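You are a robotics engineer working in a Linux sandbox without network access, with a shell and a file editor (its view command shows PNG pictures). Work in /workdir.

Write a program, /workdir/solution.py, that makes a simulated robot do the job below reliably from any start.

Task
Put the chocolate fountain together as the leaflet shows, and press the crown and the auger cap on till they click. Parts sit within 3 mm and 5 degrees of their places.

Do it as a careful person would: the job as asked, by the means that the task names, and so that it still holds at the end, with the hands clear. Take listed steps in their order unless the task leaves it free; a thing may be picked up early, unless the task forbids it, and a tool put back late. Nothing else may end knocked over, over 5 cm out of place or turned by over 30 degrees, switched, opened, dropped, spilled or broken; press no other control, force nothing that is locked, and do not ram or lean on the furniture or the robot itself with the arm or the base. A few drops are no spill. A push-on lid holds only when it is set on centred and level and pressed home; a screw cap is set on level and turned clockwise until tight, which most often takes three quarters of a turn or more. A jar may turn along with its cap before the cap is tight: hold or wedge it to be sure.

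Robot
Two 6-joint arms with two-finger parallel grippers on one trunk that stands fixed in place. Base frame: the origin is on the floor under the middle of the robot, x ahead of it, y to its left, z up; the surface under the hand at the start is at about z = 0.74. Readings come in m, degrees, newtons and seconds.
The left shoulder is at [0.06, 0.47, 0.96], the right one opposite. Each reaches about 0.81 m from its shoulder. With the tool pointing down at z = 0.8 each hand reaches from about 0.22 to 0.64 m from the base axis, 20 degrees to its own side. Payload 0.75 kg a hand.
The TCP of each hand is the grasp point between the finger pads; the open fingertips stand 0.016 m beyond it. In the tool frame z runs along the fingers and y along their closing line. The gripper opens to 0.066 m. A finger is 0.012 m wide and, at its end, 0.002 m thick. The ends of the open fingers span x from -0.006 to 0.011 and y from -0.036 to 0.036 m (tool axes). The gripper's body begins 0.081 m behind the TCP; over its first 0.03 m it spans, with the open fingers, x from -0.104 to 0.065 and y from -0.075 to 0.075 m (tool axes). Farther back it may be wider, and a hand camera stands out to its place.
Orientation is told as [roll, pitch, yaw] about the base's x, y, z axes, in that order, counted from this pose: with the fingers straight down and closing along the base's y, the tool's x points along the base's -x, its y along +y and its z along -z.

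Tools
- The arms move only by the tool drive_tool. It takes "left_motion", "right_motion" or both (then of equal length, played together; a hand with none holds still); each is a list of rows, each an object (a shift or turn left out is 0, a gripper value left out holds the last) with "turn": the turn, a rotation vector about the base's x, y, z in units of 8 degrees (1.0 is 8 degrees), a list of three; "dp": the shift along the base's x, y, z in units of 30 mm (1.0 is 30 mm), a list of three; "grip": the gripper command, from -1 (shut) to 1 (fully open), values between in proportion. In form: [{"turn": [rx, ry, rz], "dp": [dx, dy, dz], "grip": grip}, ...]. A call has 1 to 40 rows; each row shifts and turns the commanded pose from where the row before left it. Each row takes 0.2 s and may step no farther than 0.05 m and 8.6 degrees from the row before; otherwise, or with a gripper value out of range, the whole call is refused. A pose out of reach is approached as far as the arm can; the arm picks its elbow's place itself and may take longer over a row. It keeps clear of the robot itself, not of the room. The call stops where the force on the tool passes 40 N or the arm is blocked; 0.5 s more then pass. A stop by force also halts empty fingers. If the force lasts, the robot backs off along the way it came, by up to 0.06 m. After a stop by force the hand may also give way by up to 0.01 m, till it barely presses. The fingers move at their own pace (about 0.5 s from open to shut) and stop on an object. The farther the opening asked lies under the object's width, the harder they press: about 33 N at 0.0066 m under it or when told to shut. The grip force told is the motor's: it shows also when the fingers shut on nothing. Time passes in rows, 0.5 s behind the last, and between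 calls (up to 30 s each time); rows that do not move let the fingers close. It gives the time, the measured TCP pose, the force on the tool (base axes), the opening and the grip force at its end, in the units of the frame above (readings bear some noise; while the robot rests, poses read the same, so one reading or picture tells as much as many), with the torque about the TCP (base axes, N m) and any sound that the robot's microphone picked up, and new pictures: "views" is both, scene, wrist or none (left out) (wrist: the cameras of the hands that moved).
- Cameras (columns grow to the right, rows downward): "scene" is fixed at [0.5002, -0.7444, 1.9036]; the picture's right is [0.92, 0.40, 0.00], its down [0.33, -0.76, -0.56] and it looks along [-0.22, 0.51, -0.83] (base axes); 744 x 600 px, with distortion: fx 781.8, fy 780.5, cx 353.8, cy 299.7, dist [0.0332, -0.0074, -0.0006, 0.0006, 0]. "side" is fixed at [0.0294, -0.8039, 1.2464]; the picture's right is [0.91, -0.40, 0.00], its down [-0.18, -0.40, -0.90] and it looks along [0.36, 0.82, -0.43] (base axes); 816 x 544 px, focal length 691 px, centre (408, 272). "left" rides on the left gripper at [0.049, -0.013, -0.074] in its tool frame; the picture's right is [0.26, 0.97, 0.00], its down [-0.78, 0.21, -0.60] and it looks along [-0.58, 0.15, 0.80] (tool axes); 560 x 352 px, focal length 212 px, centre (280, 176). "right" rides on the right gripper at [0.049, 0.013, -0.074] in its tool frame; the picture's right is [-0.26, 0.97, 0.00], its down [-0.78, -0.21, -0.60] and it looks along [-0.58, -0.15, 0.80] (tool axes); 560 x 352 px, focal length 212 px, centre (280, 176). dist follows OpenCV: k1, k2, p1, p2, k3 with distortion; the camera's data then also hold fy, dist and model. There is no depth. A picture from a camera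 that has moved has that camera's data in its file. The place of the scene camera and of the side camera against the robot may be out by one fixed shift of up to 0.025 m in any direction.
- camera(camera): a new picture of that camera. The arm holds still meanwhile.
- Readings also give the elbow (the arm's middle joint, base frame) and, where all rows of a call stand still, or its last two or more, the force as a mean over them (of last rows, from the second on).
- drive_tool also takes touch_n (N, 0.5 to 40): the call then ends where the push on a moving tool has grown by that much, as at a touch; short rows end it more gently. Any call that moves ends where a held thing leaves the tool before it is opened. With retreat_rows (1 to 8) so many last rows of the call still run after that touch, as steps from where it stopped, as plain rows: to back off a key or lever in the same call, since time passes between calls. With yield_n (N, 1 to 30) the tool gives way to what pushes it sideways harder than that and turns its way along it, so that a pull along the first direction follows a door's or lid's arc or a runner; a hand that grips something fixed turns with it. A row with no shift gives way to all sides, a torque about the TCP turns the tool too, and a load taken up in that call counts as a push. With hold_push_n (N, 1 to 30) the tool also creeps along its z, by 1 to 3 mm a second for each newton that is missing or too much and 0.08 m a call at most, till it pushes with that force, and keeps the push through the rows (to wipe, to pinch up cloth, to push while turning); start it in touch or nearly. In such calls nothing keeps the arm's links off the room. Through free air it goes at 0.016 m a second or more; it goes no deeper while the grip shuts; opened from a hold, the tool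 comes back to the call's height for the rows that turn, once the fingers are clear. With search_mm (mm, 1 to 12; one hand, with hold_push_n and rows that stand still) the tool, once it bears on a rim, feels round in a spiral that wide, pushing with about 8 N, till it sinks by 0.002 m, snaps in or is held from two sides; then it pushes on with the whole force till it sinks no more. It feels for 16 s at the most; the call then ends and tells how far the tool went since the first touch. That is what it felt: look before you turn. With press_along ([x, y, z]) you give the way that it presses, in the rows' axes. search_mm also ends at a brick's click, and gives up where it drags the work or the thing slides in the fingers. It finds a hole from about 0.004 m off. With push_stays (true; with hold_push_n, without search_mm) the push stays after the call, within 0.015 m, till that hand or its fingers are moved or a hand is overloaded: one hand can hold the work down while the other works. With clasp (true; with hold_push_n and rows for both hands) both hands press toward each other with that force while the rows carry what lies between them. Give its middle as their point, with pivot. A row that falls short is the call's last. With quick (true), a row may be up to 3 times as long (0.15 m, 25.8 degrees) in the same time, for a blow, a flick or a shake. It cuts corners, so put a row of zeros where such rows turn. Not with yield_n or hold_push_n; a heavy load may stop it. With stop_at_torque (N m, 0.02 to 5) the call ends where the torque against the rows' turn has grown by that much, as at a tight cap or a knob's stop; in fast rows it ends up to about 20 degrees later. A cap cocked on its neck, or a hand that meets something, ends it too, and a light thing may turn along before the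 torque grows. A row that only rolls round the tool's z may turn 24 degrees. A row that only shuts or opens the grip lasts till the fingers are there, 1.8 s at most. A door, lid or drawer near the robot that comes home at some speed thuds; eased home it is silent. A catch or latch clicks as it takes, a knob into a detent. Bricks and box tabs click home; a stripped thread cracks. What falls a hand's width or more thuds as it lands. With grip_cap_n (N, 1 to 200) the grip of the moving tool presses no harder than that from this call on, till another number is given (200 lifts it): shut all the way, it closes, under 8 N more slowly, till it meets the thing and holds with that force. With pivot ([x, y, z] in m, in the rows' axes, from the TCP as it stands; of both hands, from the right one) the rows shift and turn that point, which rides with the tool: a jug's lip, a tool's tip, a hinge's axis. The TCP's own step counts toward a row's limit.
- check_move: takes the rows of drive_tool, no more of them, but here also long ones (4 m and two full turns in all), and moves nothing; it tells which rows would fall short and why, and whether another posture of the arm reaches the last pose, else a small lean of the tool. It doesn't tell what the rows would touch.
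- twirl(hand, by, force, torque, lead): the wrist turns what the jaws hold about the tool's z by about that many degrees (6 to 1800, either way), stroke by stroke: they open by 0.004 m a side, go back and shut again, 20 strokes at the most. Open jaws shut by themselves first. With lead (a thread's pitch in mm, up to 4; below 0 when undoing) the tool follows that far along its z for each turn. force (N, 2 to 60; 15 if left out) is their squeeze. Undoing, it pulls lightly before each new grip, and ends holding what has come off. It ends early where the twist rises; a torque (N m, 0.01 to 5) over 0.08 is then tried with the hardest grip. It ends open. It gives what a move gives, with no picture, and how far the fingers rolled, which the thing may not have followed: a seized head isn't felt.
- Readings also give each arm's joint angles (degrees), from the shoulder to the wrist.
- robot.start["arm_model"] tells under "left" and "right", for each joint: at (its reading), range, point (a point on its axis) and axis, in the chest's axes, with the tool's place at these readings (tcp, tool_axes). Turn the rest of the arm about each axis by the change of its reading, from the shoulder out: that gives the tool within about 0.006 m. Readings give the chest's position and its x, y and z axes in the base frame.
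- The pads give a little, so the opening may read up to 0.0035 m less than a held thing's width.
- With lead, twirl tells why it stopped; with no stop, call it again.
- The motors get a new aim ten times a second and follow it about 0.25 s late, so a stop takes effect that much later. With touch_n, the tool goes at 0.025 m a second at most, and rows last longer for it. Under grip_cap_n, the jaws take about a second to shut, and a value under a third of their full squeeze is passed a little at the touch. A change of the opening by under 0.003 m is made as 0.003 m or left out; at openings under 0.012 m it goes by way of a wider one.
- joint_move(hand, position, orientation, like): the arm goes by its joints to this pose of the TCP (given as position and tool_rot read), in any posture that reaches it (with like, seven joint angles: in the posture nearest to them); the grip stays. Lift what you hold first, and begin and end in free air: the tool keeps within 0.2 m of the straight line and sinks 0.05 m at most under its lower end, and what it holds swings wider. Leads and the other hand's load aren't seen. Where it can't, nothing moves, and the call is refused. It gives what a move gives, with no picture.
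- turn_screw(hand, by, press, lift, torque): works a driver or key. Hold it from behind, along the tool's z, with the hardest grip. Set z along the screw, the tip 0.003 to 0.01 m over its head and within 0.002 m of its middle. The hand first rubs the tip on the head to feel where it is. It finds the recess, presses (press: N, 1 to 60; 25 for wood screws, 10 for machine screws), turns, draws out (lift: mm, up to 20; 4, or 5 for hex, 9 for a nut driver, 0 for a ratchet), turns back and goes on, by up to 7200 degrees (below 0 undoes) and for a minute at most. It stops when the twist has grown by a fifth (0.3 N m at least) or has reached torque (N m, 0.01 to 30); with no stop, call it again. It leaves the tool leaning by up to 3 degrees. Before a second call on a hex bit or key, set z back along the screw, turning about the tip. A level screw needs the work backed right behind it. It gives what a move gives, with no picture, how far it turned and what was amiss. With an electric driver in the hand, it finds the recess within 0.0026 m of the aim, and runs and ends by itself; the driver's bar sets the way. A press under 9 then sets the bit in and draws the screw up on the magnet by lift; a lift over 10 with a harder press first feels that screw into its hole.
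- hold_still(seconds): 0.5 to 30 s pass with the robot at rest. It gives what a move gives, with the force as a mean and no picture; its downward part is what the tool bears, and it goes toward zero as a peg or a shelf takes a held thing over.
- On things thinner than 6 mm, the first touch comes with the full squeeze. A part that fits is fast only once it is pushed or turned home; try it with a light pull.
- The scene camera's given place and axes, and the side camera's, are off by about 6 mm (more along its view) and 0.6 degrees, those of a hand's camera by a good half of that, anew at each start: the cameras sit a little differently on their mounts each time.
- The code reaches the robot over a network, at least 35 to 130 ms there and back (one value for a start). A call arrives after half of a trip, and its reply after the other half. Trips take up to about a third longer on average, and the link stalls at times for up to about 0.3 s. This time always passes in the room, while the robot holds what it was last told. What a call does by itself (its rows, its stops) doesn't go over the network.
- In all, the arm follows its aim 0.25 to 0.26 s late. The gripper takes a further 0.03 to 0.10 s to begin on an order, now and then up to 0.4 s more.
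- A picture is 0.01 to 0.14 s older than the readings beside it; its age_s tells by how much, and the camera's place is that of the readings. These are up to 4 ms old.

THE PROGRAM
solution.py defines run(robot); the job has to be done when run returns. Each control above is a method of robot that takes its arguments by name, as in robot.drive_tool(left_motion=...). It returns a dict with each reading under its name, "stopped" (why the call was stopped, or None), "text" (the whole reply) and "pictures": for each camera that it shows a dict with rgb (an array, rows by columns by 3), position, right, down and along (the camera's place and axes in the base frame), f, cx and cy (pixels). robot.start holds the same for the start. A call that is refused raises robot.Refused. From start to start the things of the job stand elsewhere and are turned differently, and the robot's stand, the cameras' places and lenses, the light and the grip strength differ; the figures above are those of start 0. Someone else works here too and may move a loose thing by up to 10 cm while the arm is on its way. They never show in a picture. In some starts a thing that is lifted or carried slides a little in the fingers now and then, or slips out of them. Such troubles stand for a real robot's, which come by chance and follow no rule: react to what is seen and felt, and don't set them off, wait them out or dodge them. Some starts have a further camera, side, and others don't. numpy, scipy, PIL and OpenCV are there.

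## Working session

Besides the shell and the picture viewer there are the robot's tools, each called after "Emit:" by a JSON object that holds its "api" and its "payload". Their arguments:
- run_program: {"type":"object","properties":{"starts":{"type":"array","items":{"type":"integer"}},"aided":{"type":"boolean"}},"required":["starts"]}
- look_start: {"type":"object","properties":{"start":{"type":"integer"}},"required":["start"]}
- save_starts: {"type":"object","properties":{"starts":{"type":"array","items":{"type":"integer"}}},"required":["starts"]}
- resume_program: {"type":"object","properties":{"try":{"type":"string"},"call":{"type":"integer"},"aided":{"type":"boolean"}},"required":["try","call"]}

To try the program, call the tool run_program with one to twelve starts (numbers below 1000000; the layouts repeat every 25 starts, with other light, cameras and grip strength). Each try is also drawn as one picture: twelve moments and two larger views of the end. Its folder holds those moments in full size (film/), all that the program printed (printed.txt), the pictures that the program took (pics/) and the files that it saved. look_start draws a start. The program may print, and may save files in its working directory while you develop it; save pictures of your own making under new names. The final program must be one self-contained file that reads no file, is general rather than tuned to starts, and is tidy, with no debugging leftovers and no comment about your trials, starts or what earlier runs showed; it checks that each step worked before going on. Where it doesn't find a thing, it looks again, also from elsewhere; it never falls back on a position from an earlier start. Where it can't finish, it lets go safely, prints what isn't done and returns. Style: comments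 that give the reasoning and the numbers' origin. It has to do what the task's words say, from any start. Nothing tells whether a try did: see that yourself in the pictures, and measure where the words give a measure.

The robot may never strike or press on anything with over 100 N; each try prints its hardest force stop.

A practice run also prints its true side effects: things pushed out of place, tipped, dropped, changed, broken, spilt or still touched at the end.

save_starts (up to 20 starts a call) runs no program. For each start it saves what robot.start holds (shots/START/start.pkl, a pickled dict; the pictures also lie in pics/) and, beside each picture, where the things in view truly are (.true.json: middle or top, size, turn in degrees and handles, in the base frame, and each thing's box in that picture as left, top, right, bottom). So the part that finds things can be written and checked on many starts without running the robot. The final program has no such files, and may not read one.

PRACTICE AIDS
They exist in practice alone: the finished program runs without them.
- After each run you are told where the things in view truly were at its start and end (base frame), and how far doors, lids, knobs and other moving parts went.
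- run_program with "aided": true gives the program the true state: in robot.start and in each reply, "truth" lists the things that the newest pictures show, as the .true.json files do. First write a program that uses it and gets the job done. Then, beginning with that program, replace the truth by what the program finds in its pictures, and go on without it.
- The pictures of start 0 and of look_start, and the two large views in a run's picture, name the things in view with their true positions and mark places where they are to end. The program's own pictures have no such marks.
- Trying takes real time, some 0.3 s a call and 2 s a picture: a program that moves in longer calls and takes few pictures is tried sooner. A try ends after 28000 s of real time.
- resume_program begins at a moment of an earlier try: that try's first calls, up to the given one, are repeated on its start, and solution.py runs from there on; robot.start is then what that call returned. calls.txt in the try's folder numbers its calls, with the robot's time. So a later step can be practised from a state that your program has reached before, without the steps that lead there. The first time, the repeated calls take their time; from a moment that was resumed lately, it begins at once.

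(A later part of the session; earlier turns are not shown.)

```bash
cd /workdir; cat src/e_see.py src/f_room.py
```

```text
# ---------------------------------------------------------------------------
# Finding the parts on the table
# ---------------------------------------------------------------------------

TABLE = 0.74
WOOD, PLAIN, DARK, RED, BLUE = range(5)

# What is seen round a standing part: (colour, radius, height) of some rings, in mm.
MARKS = {
    "base": [(PLAIN, 40, 70), (PLAIN, 72, 85), (RED, 45, 30)],
    "bearing": [(BLUE, 9, 8), (WOOD, 22, 0)],
    "auger": [(PLAIN, 5, 12), (PLAIN, 5, 45), (WOOD, 22, 0), (WOOD, 30, 0), (WOOD, 40, 0), (WOOD, 25, 30)],
    "tower": [(DARK, 8, 168), (PLAIN, 20, 40), (WOOD, 36, 0)],
    "large tier": [(PLAIN, 28, 15), (PLAIN, 45, 15), (WOOD, 66, 0)],
    "medium tier": [(PLAIN, 28, 15), (PLAIN, 37, 15), (WOOD, 56, 0)],
    "small tier": [(PLAIN, 21, 30), (PLAIN, 28, 15), (WOOD, 46, 0)],
    "spacer": [(DARK, 21, 8), (WOOD, 5, 0), (WOOD, 33, 0)],
    "crown": [(RED, 12, 15), (RED, 22, 15), (WOOD, 40, 0)],
    "cap": [(DARK, 3, 8), (DARK, 3, 15), (WOOD, 20, 0)],
}
LONG = "auger", "tower"   # these and the cap are higher than wide, so they mostly end on their side if they fall


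def ramp(value, low, high):
    """0 up to `low`, 1 from `high` on."""
    return np.clip((value - low) / (high - low), 0, 1)


def tints(view):
    """Logarithms of each pixel's red/green and green/blue ratios, which hardly change with the light, and its level."""
    red, green, blue = np.moveaxis(np.log(cv2.GaussianBlur(view.rgb, (0, 0), 0.7) + 0.04), -1, 0)
    return np.dstack([red - green, green - blue, (red + green + blue) / 3])


def wood_tints(views):
    """How the table looks through one camera, with its colour cast."""
    points, seen = [0.38, -0.05, TABLE] + lattice(([1, 0, 0], 0.12, 0.01), ([0, 1, 0], 0.35, 0.01)), []
    for view in views:
        pixels = view.project(points)
        seen.append(view.sample(pixels, tints(view))[view.inside(pixels) & view.clear(points)])
    seen = np.vstack(seen)
    # Most of what hides the wood is greyer than it, and a little is redder.
    by_warmth = seen[np.argsort(seen[:, 0] + seen[:, 1])]
    return np.median(by_warmth[len(seen) // 2:len(seen) * 4 // 5], axis=0)


def colours(view, wood):
    """For each pixel how much it looks like each colour, and last whether the fingers leave it free."""
    warm, pale, level = np.moveaxis(tints(view) - wood, -1, 0)
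    other, dark = ramp(np.hypot(warm, pale), 0.1, 0.24), ramp(-level, 0.35, 0.8)
    red, blue = ramp(warm - pale, 0.35, 0.7), ramp(-warm - pale, 0.8, 1.2)
    grey = np.maximum(other, dark) * (1 - red) * (1 - blue)
    columns, rows = np.meshgrid(*[np.arange(2, n, 4) for n in view.size])
    R, eye = view.frame.world()
    rays = np.c_[(np.c_[columns.ravel(), rows.ravel()] - view.centre) / view.focal, np.ones(rows.size)]
    free = cv2.erode(view.clear(eye + rays @ R.T).reshape(rows.shape).astype(np.float32), None)
    # Black plastic shines and steel mirrors dark things, so each grey counts for the other in part.
    return np.dstack([(1 - other) * (1 - dark), grey * (1 - 0.6 * dark), grey * (0.4 + 0.6 * dark), red, blue,
                      cv2.resize(free, tuple(view.size))]).astype(np.float32)


class Chart:
    """Top-down maps of the colours that the views see at some heights over a stretch of the table."""

    CELL = 2.5 * MM

    def __init__(self, views, low, high):
        self.views, self.layers = views, {}
        wood = {arm: wood_tints([view for view in views if view.arm is arm]) for arm in {view.arm for view in views}}
        self.colours = [colours(view, wood[view.arm]) for view in views]
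        self.grid = np.stack(np.meshgrid(*[np.arange(a, b, self.CELL) for a, b in zip(low, high)], indexing="ij"), -1)

    def layer(self, height):
        if height not in self.layers:
            points = np.dstack([self.grid, np.full(self.grid.shape[:2], TABLE + height * MM)])
            total, weights = 0, 1e-2
            for view, image in zip(self.views, self.colours):
                pixels, way = view.project(points), points - view.frame.world()[1]
                seen = view.sample(pixels, image[..., :3]), view.sample(pixels, image[..., 3:])
                # Near and steep views show the most and are hidden the least.
                weight = seen[1][..., 2] * view.inside(pixels) * way[..., 2] ** 2 / (way ** 2).sum(-1) ** 2
                total, weights = total + weight[..., None] * np.dstack(seen), weights + weight
            self.layers[height] = (total / weights[..., None]).astype(np.float32)
        return self.layers[height]

    def bare(self, radius):
        """Places 20 mm apart where there is nothing but wood within this radius."""
        size = 2 * int(radius / self.CELL) + 1
        wood = cv2.erode(cv2.blur(self.layer(0)[..., WOOD], (5, 5)), np.ones((size, size), np.uint8))
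        return [np.r_[place, TABLE] for place in self.grid[::8, ::8][wood[::8, ::8] > 0.5]]

    def peaks(self, score, count, radius, taken):
        """The cells with the highest scores, for things of this radius that are clear of the bodies `taken`."""
        for body in taken:
            score = score * (np.linalg.norm(self.grid - middle_of(body)[:2], axis=-1) > body.shape.radius + radius / 2)
        cells = []
        while len(cells) < count and score.max() > 0.1:
            cells.append(np.unravel_index(score.argmax(), score.shape))
            score = score * (np.linalg.norm(self.grid - self.grid[cells[-1]], axis=-1) > 1.2 * radius + 5 * MM)
        return cells

    def share(self, colour, height, weights):
        """For each cell the weighted mean of a colour round it."""
        return np.maximum(cv2.filter2D(self.layer(height)[..., colour], -1, weights / weights.sum()), 0)

    def offsets(self, reach):
        steps = np.arange(-int(reach / self.CELL) - 2, int(reach / self.CELL) + 3) * self.CELL
        return np.meshgrid(steps, steps, indexing="ij")

    def candidates(self, name, count, taken=()):
        """The part, standing at the places whose colours suit it best."""
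        rings = [self.share(colour, height, np.exp(-((np.hypot(*self.offsets(r * MM)) - r * MM) / self.CELL) ** 2))
                 for colour, r, height in MARKS[name]]
        cells = self.peaks(np.prod(rings, axis=0) ** (1 / len(rings)), count, SHAPES[name].radius, taken)
        return [standing(name, np.r_[self.grid[cell], TABLE]) for cell in cells]

    def streaks(self, name, count, taken):
        """A long part, lying either way round where there is a streak of its size with wood round it."""
        radius, half = SHAPES[name].radius, SHAPES[name].height / 2
        headings, scores, (x, y) = np.arange(0, 180, 5) * DEG, [], self.offsets(half + 2 * radius)
        for c, s in zip(np.cos(headings), np.sin(headings)):
            outside = np.maximum(abs(c * x + s * y) - half, abs(c * y - s * x) - radius)
            wood = self.share(WOOD, 0, 1.0 * (abs(outside - 12 * MM) < 5 * MM))
            scores.append(wood - self.share(WOOD, round(radius / MM), 1.0 * (outside < -2 * MM)))
        best = headings[np.argmax(scores, axis=0)]
        return [lying(name, np.r_[self.grid[cell], TABLE], best[cell] + flip)
                for cell in self.peaks(np.max(scores, axis=0), count, radius, taken) for flip in (0, np.pi)]


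def leeway(body, aside, up, lean):
    """Take a part's pose as the expected one, from which a fit may shift and lean it by about this much."""
    along = np.outer(body.R[:, 2], body.R[:, 2])
    turn = lean ** 2 * (np.eye(3) - along) + body.shape.SPIN ** 2 * along
    body.expect(block_diag(aside ** 2, aside ** 2, up ** 2, turn))


def on_table(body):
    """Let a fit slide the part; one that stands it may neither lift nor lean."""
    leeway(body, 5 * MM, *((2 * MM, 3 * DEG) if lies(body) else (0.02 * MM, 0.01 * DEG)))


def standing(name, place):
    """A frame for a part that stands upright at this place."""
    body = Frame(t=place, shape=SHAPES[name])
    body.name = name
    return body


def lying(name, place, heading):
    """A frame for a part that lies with its middle over this place and its top towards the heading."""
    body = standing(name, place)
    body.R = rot_z(heading) @ rot_y(np.pi / 2)
    body.t = place + body.shape.radius * UP - body.R @ body.shape.middle
    return body


def lies(body):
    return body.R[2, 2] < 0.3


def middle_of(body):
    R, t = body.world()
    return t + R @ body.shape.middle


def facing(views, body, count):
    """The views that show a body largest."""
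    def worth(view):
        points = body.t + np.outer([0.1, 0.5, 0.9], body.R[:, 2] * body.shape.height)
        share = (view.inside(view.project(points)) & view.clear(points)).mean()
        return share / np.linalg.norm(points[1] - view.frame.world()[1]) ** 2
    return sorted((view for view in views if worth(view) > 0), key=worth, reverse=True)[:count]


def align(views, body, others, shifts, blur=1.2):
    """Shift a body, and turn it if it is the auger, to where its edges fit best.  Gives how well."""
    start, tried = body.R, []
    for turn in np.arange(0, 360, 60 if isinstance(body.shape, Screw) else 360) * DEG:
        body.R = start @ rot_z(turn)
        tried.append((*best_shift(views, body, others, shifts, blur), body.R))
    shift, score, body.R = max(tried, key=lambda t: t[1])
    body.t = body.t + shift
    return score


def sighting(views, body, others, within):
    """Fit a part to the views, near where it is guessed to be.  Its `merit` is the share of its edges they show."""
    views = facing(views, body, 5)
    align(views, body, others, across(within, max(1.5 * MM, within / 10)))
    on_table(body)
    found, share = Fit(views, [body], others, (3, 2, 1.5)).support()
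    body.merit = share * found / (found + 6)   # a few points may match by chance
    return body


def find_again(view, body, others):
    """Fit a part to one close picture, from a hand whose height too may be off.  Gives the match's merit.

    The part's size in the picture tells its distance, for its outline is known to 0.15 mm.
    """
    R, t, tried = body.R, body.t, []
    searches = lattice((view.frame.world()[0][:, 0], 10 * MM, MM)), across(7 * MM, MM), across(21 * MM, 1.5 * MM)
    for rise, shifts in product((0, -6 * MM, 6 * MM), searches):
        body.R, body.t = R, t + rise * UP
        align([view], body, others, shifts, blur=2.0)
        leeway(body, 8 * MM, 3.5 * MM, 1.5 * DEG + 0.1 * np.hypot(*R[:2, 2]))
        body.t0[2] = t[2]
        fit = Fit([view], [body], others, size_doubt=0.15 * MM / body.shape.bound)
        # The farther from where the part was, the likelier a chance match.
        tried.append((fit.support()[1] - 6 * np.linalg.norm(body.t - t), body.R, body.t))
    merit, body.R, body.t = max(tried, key=lambda t: t[0])
    return merit


def apart(a, b):
    """The gap between two parts, seen from above."""
    def spine(body):
        reach = (body.shape.height / 2 - body.shape.radius) * body.R[:2, 2]
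        return middle_of(body)[:2] + np.outer(np.arange(-3, 4) / 3 if lies(body) else 0, reach)
    return np.linalg.norm(spine(a)[:, None] - spine(b), axis=-1).min() - a.shape.radius - b.shape.radius


class Calibration(Fit):
    """A fit in which the hands' poses err as the joints' offsets do: one step of a Kalman filter.

    `scatter` is how far each view's pose may be off beyond that (shift, turn).
    """

    def __init__(self, views, base, bodies, blocks, reaches, scatter):
        self.rig = views[0].arm.rig
        self.H = np.zeros((6 * len(views) + 6, 15))
        self.H[-6:-3, 12:] = np.eye(3)
        for i, view in enumerate(views):
            j = 6 * self.rig.arms.index(view.arm)
            view.tool.R0, view.tool.t0, J = forward(view.arm.shoulder, view.read + view.arm.offset)
            self.H[6 * i:6 * i + 6, j:j + 6] = J
        noise = np.r_[np.tile(np.repeat(scatter, 3), len(views)), [0.01 * MM] * 3, [0.01 * DEG] * 3]
        self.expected = self.H @ self.rig.doubt @ self.H.T + np.diag(noise ** 2)
        super().__init__(views, bodies, blocks, reaches, ([view.tool for view in views] + [base], self.expected))

    def accept(self):
        """Take over what the fit has shown of the offsets and the base."""
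        n = len(self.expected)
        gain = self.rig.doubt @ self.H.T @ np.linalg.inv(self.expected)
        change = gain @ np.concatenate([frame.offset() for frame in self.free[:n // 6]])
        self.rig.doubt = self.rig.doubt - gain @ (self.expected - self.cov[:n, :n]) @ gain.T
        for arm, more in zip(self.rig.arms, change[:12].reshape(2, 6)):
            arm.recalibrate(arm.offset + more)
        self.free[n // 6 - 1].expect(None)


FAR_VIEWS, NEAR_VIEWS = (0.7 * MM, 0.25 * DEG), (0.12 * MM, 0.06 * DEG)
WORK_AREA = (0.15, -0.62), (0.66, 0.56)   # as far as the hands can work
CLEAR = 0.53   # a true part shows over half of its edges, a look-alike among the other things less than half


def find_base(views, base, mounted, guesses, doubt):
    """Put the base where the views show it, and shift them, by up to `doubt` (rad), till they agree on it."""
    tried = []
    for base.t in guesses + [body.t for body in Chart(views, *WORK_AREA).candidates("base", 10)]:
        tried.append((align(facing(views, base, 8), base, mounted, across(24 * MM, 4 * MM), blur=3.0), base.t))
    if not tried:
        return False
    base.t = max(tried, key=lambda t: t[0])[1]
    on_table(base)
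    for view in facing(views, base, len(views)):
        R = view.frame.world()[0]
        shifts = np.linalg.norm(base.t - view.tool.t) * lattice((R[:, 0], doubt, 0.006), (R[:, 1], doubt, 0.006))
        shift, score = best_shift([view], base, mounted, shifts)
        view.tool.t = view.tool.t - shift * (score > 0.27)
    return Calibration(views, base, [base] + mounted, [], (6, 5, 4, 3, 2, 2), FAR_VIEWS).support()[1] > 0.3


def find_parts(views, names, known, least, thorough=False):
    """The named parts as far as the views show them with this merit; no two get the same place.

    The places whose colours suit best are tried first.  Colours can mislead,
    so a thorough search goes on to try the whole table, in squares of 50 mm.
    """
    chart, wanted, seen, found = Chart(views, *WORK_AREA), list(names), [], []

    def take(needed):
        for body in sorted(seen, key=lambda body: -body.merit):
            if body.name in wanted and body.merit > needed and all(apart(body, b) > -8 * MM for b in found + known):
                wanted.remove(body.name)
                found.append(body)

    for count in (3, 15):
        seen += [sighting(views, body, known + found, 5 * MM + 0.2 * body.shape.radius)
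                 for name in SHAPES if name in wanted for body in chart.candidates(name, count, known + found)]
        take(CLEAR)
    seen += [sighting(views, body, known + found, 15 * MM)
             for name in LONG if name in wanted for body in chart.streaks(name, 6, known + found)]
    take(CLEAR)
    if thorough:
        seen += [sighting(views, standing(name, np.r_[place, TABLE]), known + found, 25 * MM)
                 for name in SHAPES if name in wanted for place in chart.grid[10::20, 10::20].reshape(-1, 2)]
    take(least)
    return found


# ---------------------------------------------------------------------------
# Room for the hands
# ---------------------------------------------------------------------------

def skin(corners, spacing):
    """Points on the surface of the convex solid with these corners (mm)."""
    corners, points = np.array(corners, float), {}
    for a, b, c in corners[ConvexHull(corners).simplices]:
        n = int(max(np.linalg.norm([a - b, b - c, c - a], axis=1)) / spacing) + 1
        for i, j in zip(*np.triu_indices(n + 1)):
            point = a + i / n * (b - a) + (n - j) / n * (c - a)
            points.setdefault(tuple(np.round(point / spacing)), point)
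    return np.vstack([corners, list(points.values())]) * MM


def box(x, y, z):
    return [[a, b, c] for a in x for b in y for c in z]


FINGER_SKIN = np.vstack([skin(FINGER_BLADE, 8), skin(FINGER_KNUCKLE, 14)])
# The fingers' rail, the housings on either side of it, and the motors up to the wrist.
BODY_SKIN = np.vstack([skin(box((-30, 30), (-75, 75), (-81, -115)), 14),
                       skin(box((-104, -30), (-28, 28), (-96, -150)), 12),
                       skin(box((30, 65), (-25, 25), (-81, -111)), 14),
                       skin(box((-40, 40), (-45, 45), (-115, -240)), 22)])
DISTANCES = {}


def distances(shape):
    """The distance from a part in mm, tabled by radius and by height from 100 mm under its foot."""
    if shape not in DISTANCES:
        free = np.ones((400, 200), np.uint8)
        cv2.fillPoly(free, [np.round(shape.rz / MM + [0, 100]).astype(np.int32)], 0)
        if isinstance(shape, Screw):
            free[100:100 + round(shape.high / MM), :round(shape.radius / MM) + 1] = 0
        DISTANCES[shape] = cv2.distanceTransform(free, cv2.DIST_L2, cv2.DIST_MASK_PRECISE)
    return DISTANCES[shape]


def distance(points, bodies):
    """The least distance of the points from these bodies; anything over 0.1 m counts as that."""
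    least = 0.1
    for body in bodies:
        R, t = body.world()
        local = (points - t) @ R / MM
        radius, height = np.hypot(local[:, 0], local[:, 1]) + 0.5, local[:, 2] + 100.5
        near = (radius < 200) & (height >= 0) & (height < 400)
        if near.any():
            gap = distances(body.shape)[height[near].astype(int), radius[near].astype(int)].min() * MM
            # A tall part that stands free falls at a touch, so it gets a wider berth.
            least = min(least, gap - 4 * MM * (body.parent is None and body.shape.height > 0.15))
    return least


def hull_points(body):
    """Points round a part, in its parent's frame."""
    turns = np.arange(12) * 30 * DEG
    heights = np.linspace(0, body.shape.height, 2 + int(body.shape.height / 0.02))
    ring = body.shape.radius * np.c_[np.cos(turns), np.sin(turns), 0 * turns]
    return (ring + heights[:, None, None] * UP).reshape(-1, 3) @ body.R.T + body.t


def sweep(arm, path, opening, load=None):
    """Points along a path of joint angles: on the fingertips and the load, the shanks, the body, in the forearm."""
    finger = FINGER_SKIN + [0, opening / 2, 0]
    finger = np.vstack([finger, finger * [1, -1, 1]])
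    at_tip = finger[:, 2] > -8 * MM
    tips = np.vstack([finger[at_tip]] + ([hull_points(load)] if load else []))
    poses = [forward(arm.shoulder, q)[:2] for q in path]
    forearm = [np.linspace(arm.shoulder + rot_z(q[0]) @ rot_y(q[1]) @ UPPER_ARM, t - HAND * R[:, 2], 12)
               for q, (R, t) in zip(path, poses)]
    return [np.vstack([points @ R.T + t for R, t in poses])
            for points in (tips, finger[~at_tip], BODY_SKIN)] + [np.vstack(forearm)]


class Room:
    """What stands on the table, and how far a hand stays from it."""

    LEAFLET_TOP, CLUTTER_TOP = TABLE + 0.27, TABLE + 0.19
    PLATFORM = 0.17, 0.835   # front edge and top of the plate that the arms stand on

    def __init__(self):
        self.base, self.mounted, self.loose, self.bare = standing("base", TABLE * UP), [], [], []
        self.tried = []   # the grasps that have been tried in this step
        # Leaflets stand behind the parts and other things beside them, so no more is taken
        # to be free than the parts themselves show: how far back and how far out, right and left.
        self.back, self.out = np.zeros(2), np.zeros(2)

    def widen(self, parts):
        """Count the table as free up to these parts and a finger's breadth behind them."""
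        self.back = np.maximum(self.back, self.base.t[0] + self.base.shape.radius + 12 * MM)
        for body in parts:
            x, y, _ = middle_of(body)
            side = int(y > 0)
            self.back[side] = max(self.back[side], x + body.shape.radius + 18 * MM)
            self.out[side] = max(self.out[side], abs(y))

    def take_off(self, body):
        """Count a part on the fountain as a loose one, so that it is fetched and fitted again."""
        body.parent, body.R, body.t = None, *body.world()
        self.loose.append(body)

    def on_fountain(self, body):
        """Whether a loose part is up on the fountain rather than on the table."""
        return body.t[2] > self.base.t[2] + 0.03

    def count(self, name):
        """How many loose parts of this name there are."""
        return sum(body.name == name for body in self.loose)

    def fountain(self):
        return [self.base] + self.mounted

    def bodies(self):
        return self.fountain() + self.loose

    def bounds(self, points):
        """The least distance of the points from the leaflets, the things beside them and the platform."""
        x, y, z = points.T
        # The right leaflet leans away from the robot, the left one towards it.
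        right = np.maximum((self.back[0] - x) * 0.85 + (z - TABLE) * 0.5, y - 0.02)
        left = np.maximum(self.back[1] - x, -0.02 - y)
        leaflets = np.maximum(np.minimum(left, right), z - self.LEAFLET_TOP)
        side = (y > 0).astype(int)
        clutter = np.max([self.back[side] - 0.05 - x, self.out[side] + 0.07 - abs(y), z - self.CLUTTER_TOP], axis=0)
        return min(leaflets.min(), clutter.min(), np.maximum(x - self.PLATFORM[0], z - self.PLATFORM[1]).min())

    def clearance(self, arm, path, opening, load=None, held=None, touched=()):
        """The least gap round a hand and its load along a path of joint angles.

        The fingers may touch the body that they are to hold (`held`) and the
        table; their tips may also touch the bodies that are `touched`.
        """
        tips, shanks, body, forearm = sweep(arm, path, opening, load)
        others = [b for b in self.bodies() if b is not held]
        return min(distance(tips, [b for b in others if b not in touched]), distance(shanks, others),
                   distance(body, self.bodies()), distance(forearm, self.bodies()) - 0.04,
                   self.bounds(np.vstack([tips, shanks, body])), body[:, 2].min() - TABLE + 4 * MM)

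    def route(self, arm, start, end, point, opening, load=None):
        """Joint angles from one (place, attitude) up, across and down to another, and their clearance up there."""
        best = None, -1
        lowest = max(start[0][2], end[0][2])
        for z in np.arange(lowest, max(lowest + MM, 1.15), 0.025):
            up, down = ascent(arm, *start, z, point), ascent(arm, *end, z, point)
            stops = up + down[::-1]
            legs = [arm.line(a, b, point) for a, b in zip(stops, stops[1:])]
            if up and down and all(good for _, good in legs[1:]):
                clearance = self.clearance(arm, sum((path for path, _ in legs[1:-1]), []), opening, load)
                if clearance > best[1] + MM:
                    best = sum((path for path, _ in legs), []), clearance
            if best[1] > 25 * MM:
                break
        return best


def easy_reach(attitude):
    """The distance from the shoulder at which the hand can be raised furthest; the wrist is then 0.33 m out."""
    return 0.33 + HAND * np.sin(attitude[0])


def ascent(arm, place, attitude, z, point):
    """Stops from a pose up to a height, where the hand points ahead; the last stretch slants if the arm needs it."""
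    ahead, away = np.r_[max(attitude[0], 0), attitude[1], 0], (place - arm.shoulder)[:2]
    easy = np.r_[arm.shoulder[:2] + unit(away) * easy_reach(ahead), z]
    tops = np.linspace(np.r_[place[:2], z], place, 2 + int((z - place[2]) / 0.02))
    for top, turned in [(top, top) for top in tops] + [(top, easy) for top in tops]:
        if arm.line((top, attitude), (turned, ahead), point)[1]:
            return [(place, attitude), (top, attitude), (turned, ahead)] + [(easy, ahead)] * int(turned[2] < z)
    return []
```

```bash
cd /workdir; cat src/g_plan.py
```

```text
# ---------------------------------------------------------------------------
# The steps, and how each part is taken
# ---------------------------------------------------------------------------

# The leaflet's order.  Heights of the part's foot over the table, in mm, from the parts' sizes: where it comes
# to rest, what it has to pass over, and where its bore meets its guide (the part of that step, else the base).
Step = namedtuple("Step", "name seat over mouth guide")
STEPS = [Step("bearing", 78, 102, 102, None), Step("auger", 86, 102, 102, None), Step("tower", 66, 264, 220, 1),
         Step("large tier", 106, 264, 234, 2), Step("spacer", 136, 264, 234, 2), Step("medium tier", 148, 264, 234, 2),
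         Step("spacer", 178, 264, 234, 2), Step("small tier", 190, 264, 234, 2),
         Step("crown", 225.7, 264, 253, 1), Step("cap", 253, 264, 264, 1)]

# Where each part is gripped: its width there and the heights that suit (mm), and the hand's best tilt (degrees).
# The hand leans so that it passes beside the tower, and so that its camera sees the part's foot.
Hold = namedtuple("Hold", "width heights tilt")
HOLDS = {"bearing": Hold(27, [8.5], 30), "auger": Hold(27, [100, 120], 40), "tower": Hold(36, [90, 110], 45),
         "large tier": Hold(46, [26], 48), "medium tier": Hold(46, [26], 40), "small tier": Hold(46, [26], 40),
         "spacer": Hold(46, [9], 40), "crown": Hold(52, [20], 35), "cap": Hold(18, [15], 35)}

# What is pressed home: at what height over its foot and with what opening (mm), with what part of the fingers,
# at what tilts.  The fingertips stand in the crown's cup on either side of the shaft.  The cap has so much play that
# it would tip under them and miss its catch, so the fingers' flat underside is laid on it.
Press = namedtuple("Press", "height opening point tilts")
PRESSES = {"crown": Press(14.1, 20, TIP, range(25, 71, 5)), "cap": Press(20, 4, FLANK, [80])}

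# Gaps round the hand.  It comes within about 3 mm of where it is meant to go.
AMPLE, ENOUGH, LEAST = 12 * MM, 7 * MM, 3 * MM
HOVER = 45 * MM   # the hand looks again from this far before it closes in
YAWS = [0] + [side * yaw for yaw in range(15, 151, 15) for side in (1, -1)]


def open_for(name):
    """An opening that leaves 9 mm on either side of the part."""
    return min(WIDEST, (HOLDS[name].width + 18) * MM)


def ways_to_hold(body, tilts):
    """Heights on a part, and tilts at which the hand holds it upright.  One that lies needs a nearly level hand."""
    if lies(body):
        return product(np.array([0.6, 0.72, 0.45]) * body.shape.height, np.radians(range(45, 86, 10)))
    return product(np.array(HOLDS[body.name].heights) * MM, np.radians(tilts))


def attitudes(arm, body, height, tilt):
    """The attitudes from all round a part's axis that take it for this tilt; from about above if it lies."""
    if not lies(body):
        return [np.array([tilt, 0, yaw * DEG]) for yaw in YAWS]
    axis = body.R[:, 2]
    x, y, _ = body.t + height * axis - arm.shoulder
    laid = rot_z(np.arctan2(axis[1], axis[0]) - np.arctan2(y, x)) @ rot_y(np.arccos(axis[2]))
    # Leaning aside, the hand gets past a neighbour, as long as the lower fingertip stays over the table.
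    aside = np.arcsin((body.shape.radius - 6 * MM) / (open_for(body.name) / 2 + 5 * MM))
    turns = [Rotation.from_matrix(laid @ rot_z(share * aside) @ rot_y(-tilt)) for share in (0, 0.5, -0.5, 1, -1)]
    return [turn.as_euler("ZYZ")[[1, 2, 0]] * [-1, -1, 1] for turn in turns]


class Grasp:
    """A way to take a part, or to set it down: the arm, how high up the fingers close, and the hand's attitude."""

    def __init__(self, arm, body, height, attitude, awkward=0.0):
        self.arm, self.body, self.height, self.attitude, self.clearance = arm, body, height, attitude, -1
        self.joints, self.within = backward(arm.shoulder, self.place(), attitude, PAD)
        self.axes = forward(arm.shoulder, self.joints)[0]
        # How much another grasp is to be preferred, counted in degrees of tilt from the best one.  The part
        # may hang aslant; and the farther the arm is stretched, the more it sags unknown to its readings.
        self.tilt, roll, _ = upright(self.axes.T @ body.R[:, 2])
        turned = abs(self.tilt - HOLDS[body.name].tilt * DEG) + 2 * abs(roll) + 0.3 * abs(attitude[2])
        turned += abs(attitude[1])
        self.awkward = (awkward + turned / DEG + 20 * straight([self.joints], 10 * DEG)
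                        + max(0, np.linalg.norm(body.t - arm.shoulder) - 0.65) / (5 * MM))

    def place(self):
        return self.body.t + self.height * self.body.R[:, 2]

    def hover(self):
        return self.place() - HOVER * self.axes[:, 2]

    def like(self, other):
        same = self.arm is other.arm and self.body.name == other.body.name
        return same and abs(self.attitude - other.attitude).max() < 8 * DEG

    def try_out(self, room, beat):
        """Find the least gap while the hand comes down, closes in and goes up, unless it can't beat a given one."""
        def gap(path):   # on the fountain the fingers have to make do with any gap at all
            slack = LEAST * room.on_fountain(self.body)
            return room.clearance(self.arm, path, open_for(self.body.name), held=self.body) + slack

        if self.within and gap([self.joints]) > beat:
            top = max(1.03, self.place()[2])
            down, up = (ascent(self.arm, low, self.attitude, top, PAD) for low in (self.hover(), self.place()))
            stops = down[::-1] + up
            legs = [self.arm.line(a, b, PAD, 0.03) for a, b in zip(stops, stops[1:])]
            if down and up and all(good for _, good in legs):
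                self.clearance = gap(sum((path for path, _ in legs), []))


def best_grasp(room, bodies, holds):
    """The handiest grasp with ample room, else the roomiest, else None.  Each try makes its like less handy.

    `holds` lists (arm, height, tilt, how awkward that is later on).
    """
    grasps = [Grasp(arm, body, height, attitude, awkward) for body in bodies for arm, height, tilt, awkward in holds
              for attitude in attitudes(arm, body, height, tilt)]
    best = None
    for grasp in sorted(grasps, key=lambda g: g.awkward + 8 * sum(map(g.like, room.tried))):
        beat = max(gap_of(best) + MM, LEAST)
        grasp.try_out(room, beat)
        if grasp.clearance > beat:
            best = grasp
        if gap_of(best) >= AMPLE:
            break
    return best


def gap_of(grasp):
    """The room round a grasp; there is none without one."""
    return grasp.clearance if grasp else 0.0


def lowering(room, arm, step, attitude, point, height=0):
    """How a hand would lower a part that it holds with this point, this high above the part's foot.

    Gives its joint angles down to the mouth and on to the seat, whether the
    arm can follow them, and the least gap, also when the fingers let go.
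    """
    top, mouth, seat = ((room.base.t + (z * MM + height) * UP, attitude)
                        for z in (step.over + 18, step.mouth - 10, step.seat))
    (upper, good), (lower, also_good) = arm.line(top, mouth, point, 0.03), arm.line(mouth, seat, point, 0.03)
    gap = min(room.clearance(arm, upper + lower, HOLDS[step.name].width * MM, touched=room.fountain()),
              room.clearance(arm, lower[-1:], open_for(step.name), touched=room.fountain()))
    # The arm must still reach if the part pivots a little and needs steeper fingers to be upright.
    steeper = backward(arm.shoulder, top[0], attitude - [6 * DEG, 0, 0], point)[1]
    return upper, lower, good and also_good and steeper, gap


def grasp_for(room, arms, step):
    """The best grasp with which this step's part can be taken, and also lowered onto its seat and let go."""
    bodies, holds = [body for body in room.loose if body.name == step.name], []
    bodies = [body for body in bodies if room.on_fountain(body)] or bodies
    for arm, (height, tilt) in product(arms, ways_to_hold(bodies[0], HOLDS[step.name].tilt + np.arange(-25, 26, 5))):
        upper, lower, good, gap = lowering(room, arm, step, np.array([tilt, 0, 0]), PAD, height)
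        if good and gap > ENOUGH:
            # The fine moves at the mouth suffer most from a straight wrist.
            holds.append((arm, height, tilt, 30 * straight(upper[-1:], 14 * DEG) + 12 * straight(lower, 9 * DEG)))
    return best_grasp(room, bodies, holds)


def free_spots(room, body):
    """Bare places among the parts where there is most room for this one."""
    def gap(spot):
        moved = standing(body.name, spot)
        return min([0.07, room.bounds(hull_points(moved)) + 0.02]
                   + [apart(moved, other) - other.shape.height / 8 for other in room.bodies() if other is not body])

    spots = [spot for spot in room.bare if abs(spot[1]) <= room.out[int(spot[1] > 0)]
             and spot[0] > room.PLATFORM[0] + 0.07 and np.linalg.norm(spot - body.t) > 0.03 and gap(spot) > 0.025]
    chosen = []
    for spot in sorted(spots, key=lambda spot: 0.05 * np.linalg.norm(spot - body.t) - gap(spot)):
        if all(np.linalg.norm(spot - other) > 0.035 for other in chosen):
            chosen.append(spot)
    return chosen[:12]


def way_out(room, arms, step, beat):
    """Two grasps that move the step's part, or one that is in its way, so that the step has more room; or None."""
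    wanted, best = [body for body in room.loose if body.name == step.name], None
    for body in sorted(room.loose, key=lambda body: min(apart(body, other) for other in wanted))[:4]:
        start, own = (body.R, body.t), next(later for later in STEPS[len(room.mounted):] if later.name == body.name)
        ways = ways_to_hold(body, range(0, HOLDS[body.name].tilt + 16, 10))
        take = best_grasp(room, [body], [(arm, *way, 0) for arm, way in product(arms, ways)])
        for spot in free_spots(room, body) if gap_of(take) > beat else []:
            body.R, body.t = np.eye(3), spot
            put = best_grasp(room, [body], [(take.arm, take.height, take.tilt, 0)])
            gap = min(take.clearance, gap_of(put), AMPLE)
            for later in {step, own}:
                if gap > beat:
                    gap = min(gap, gap_of(grasp_for(room, arms, later)))
            body.R, body.t = start
            if gap > beat:
                put.body = standing(body.name, spot)
                beat, best = gap, (take, put)
            if beat >= min(AMPLE, take.clearance):
                break
        if beat >= AMPLE:
            break
    return best
```

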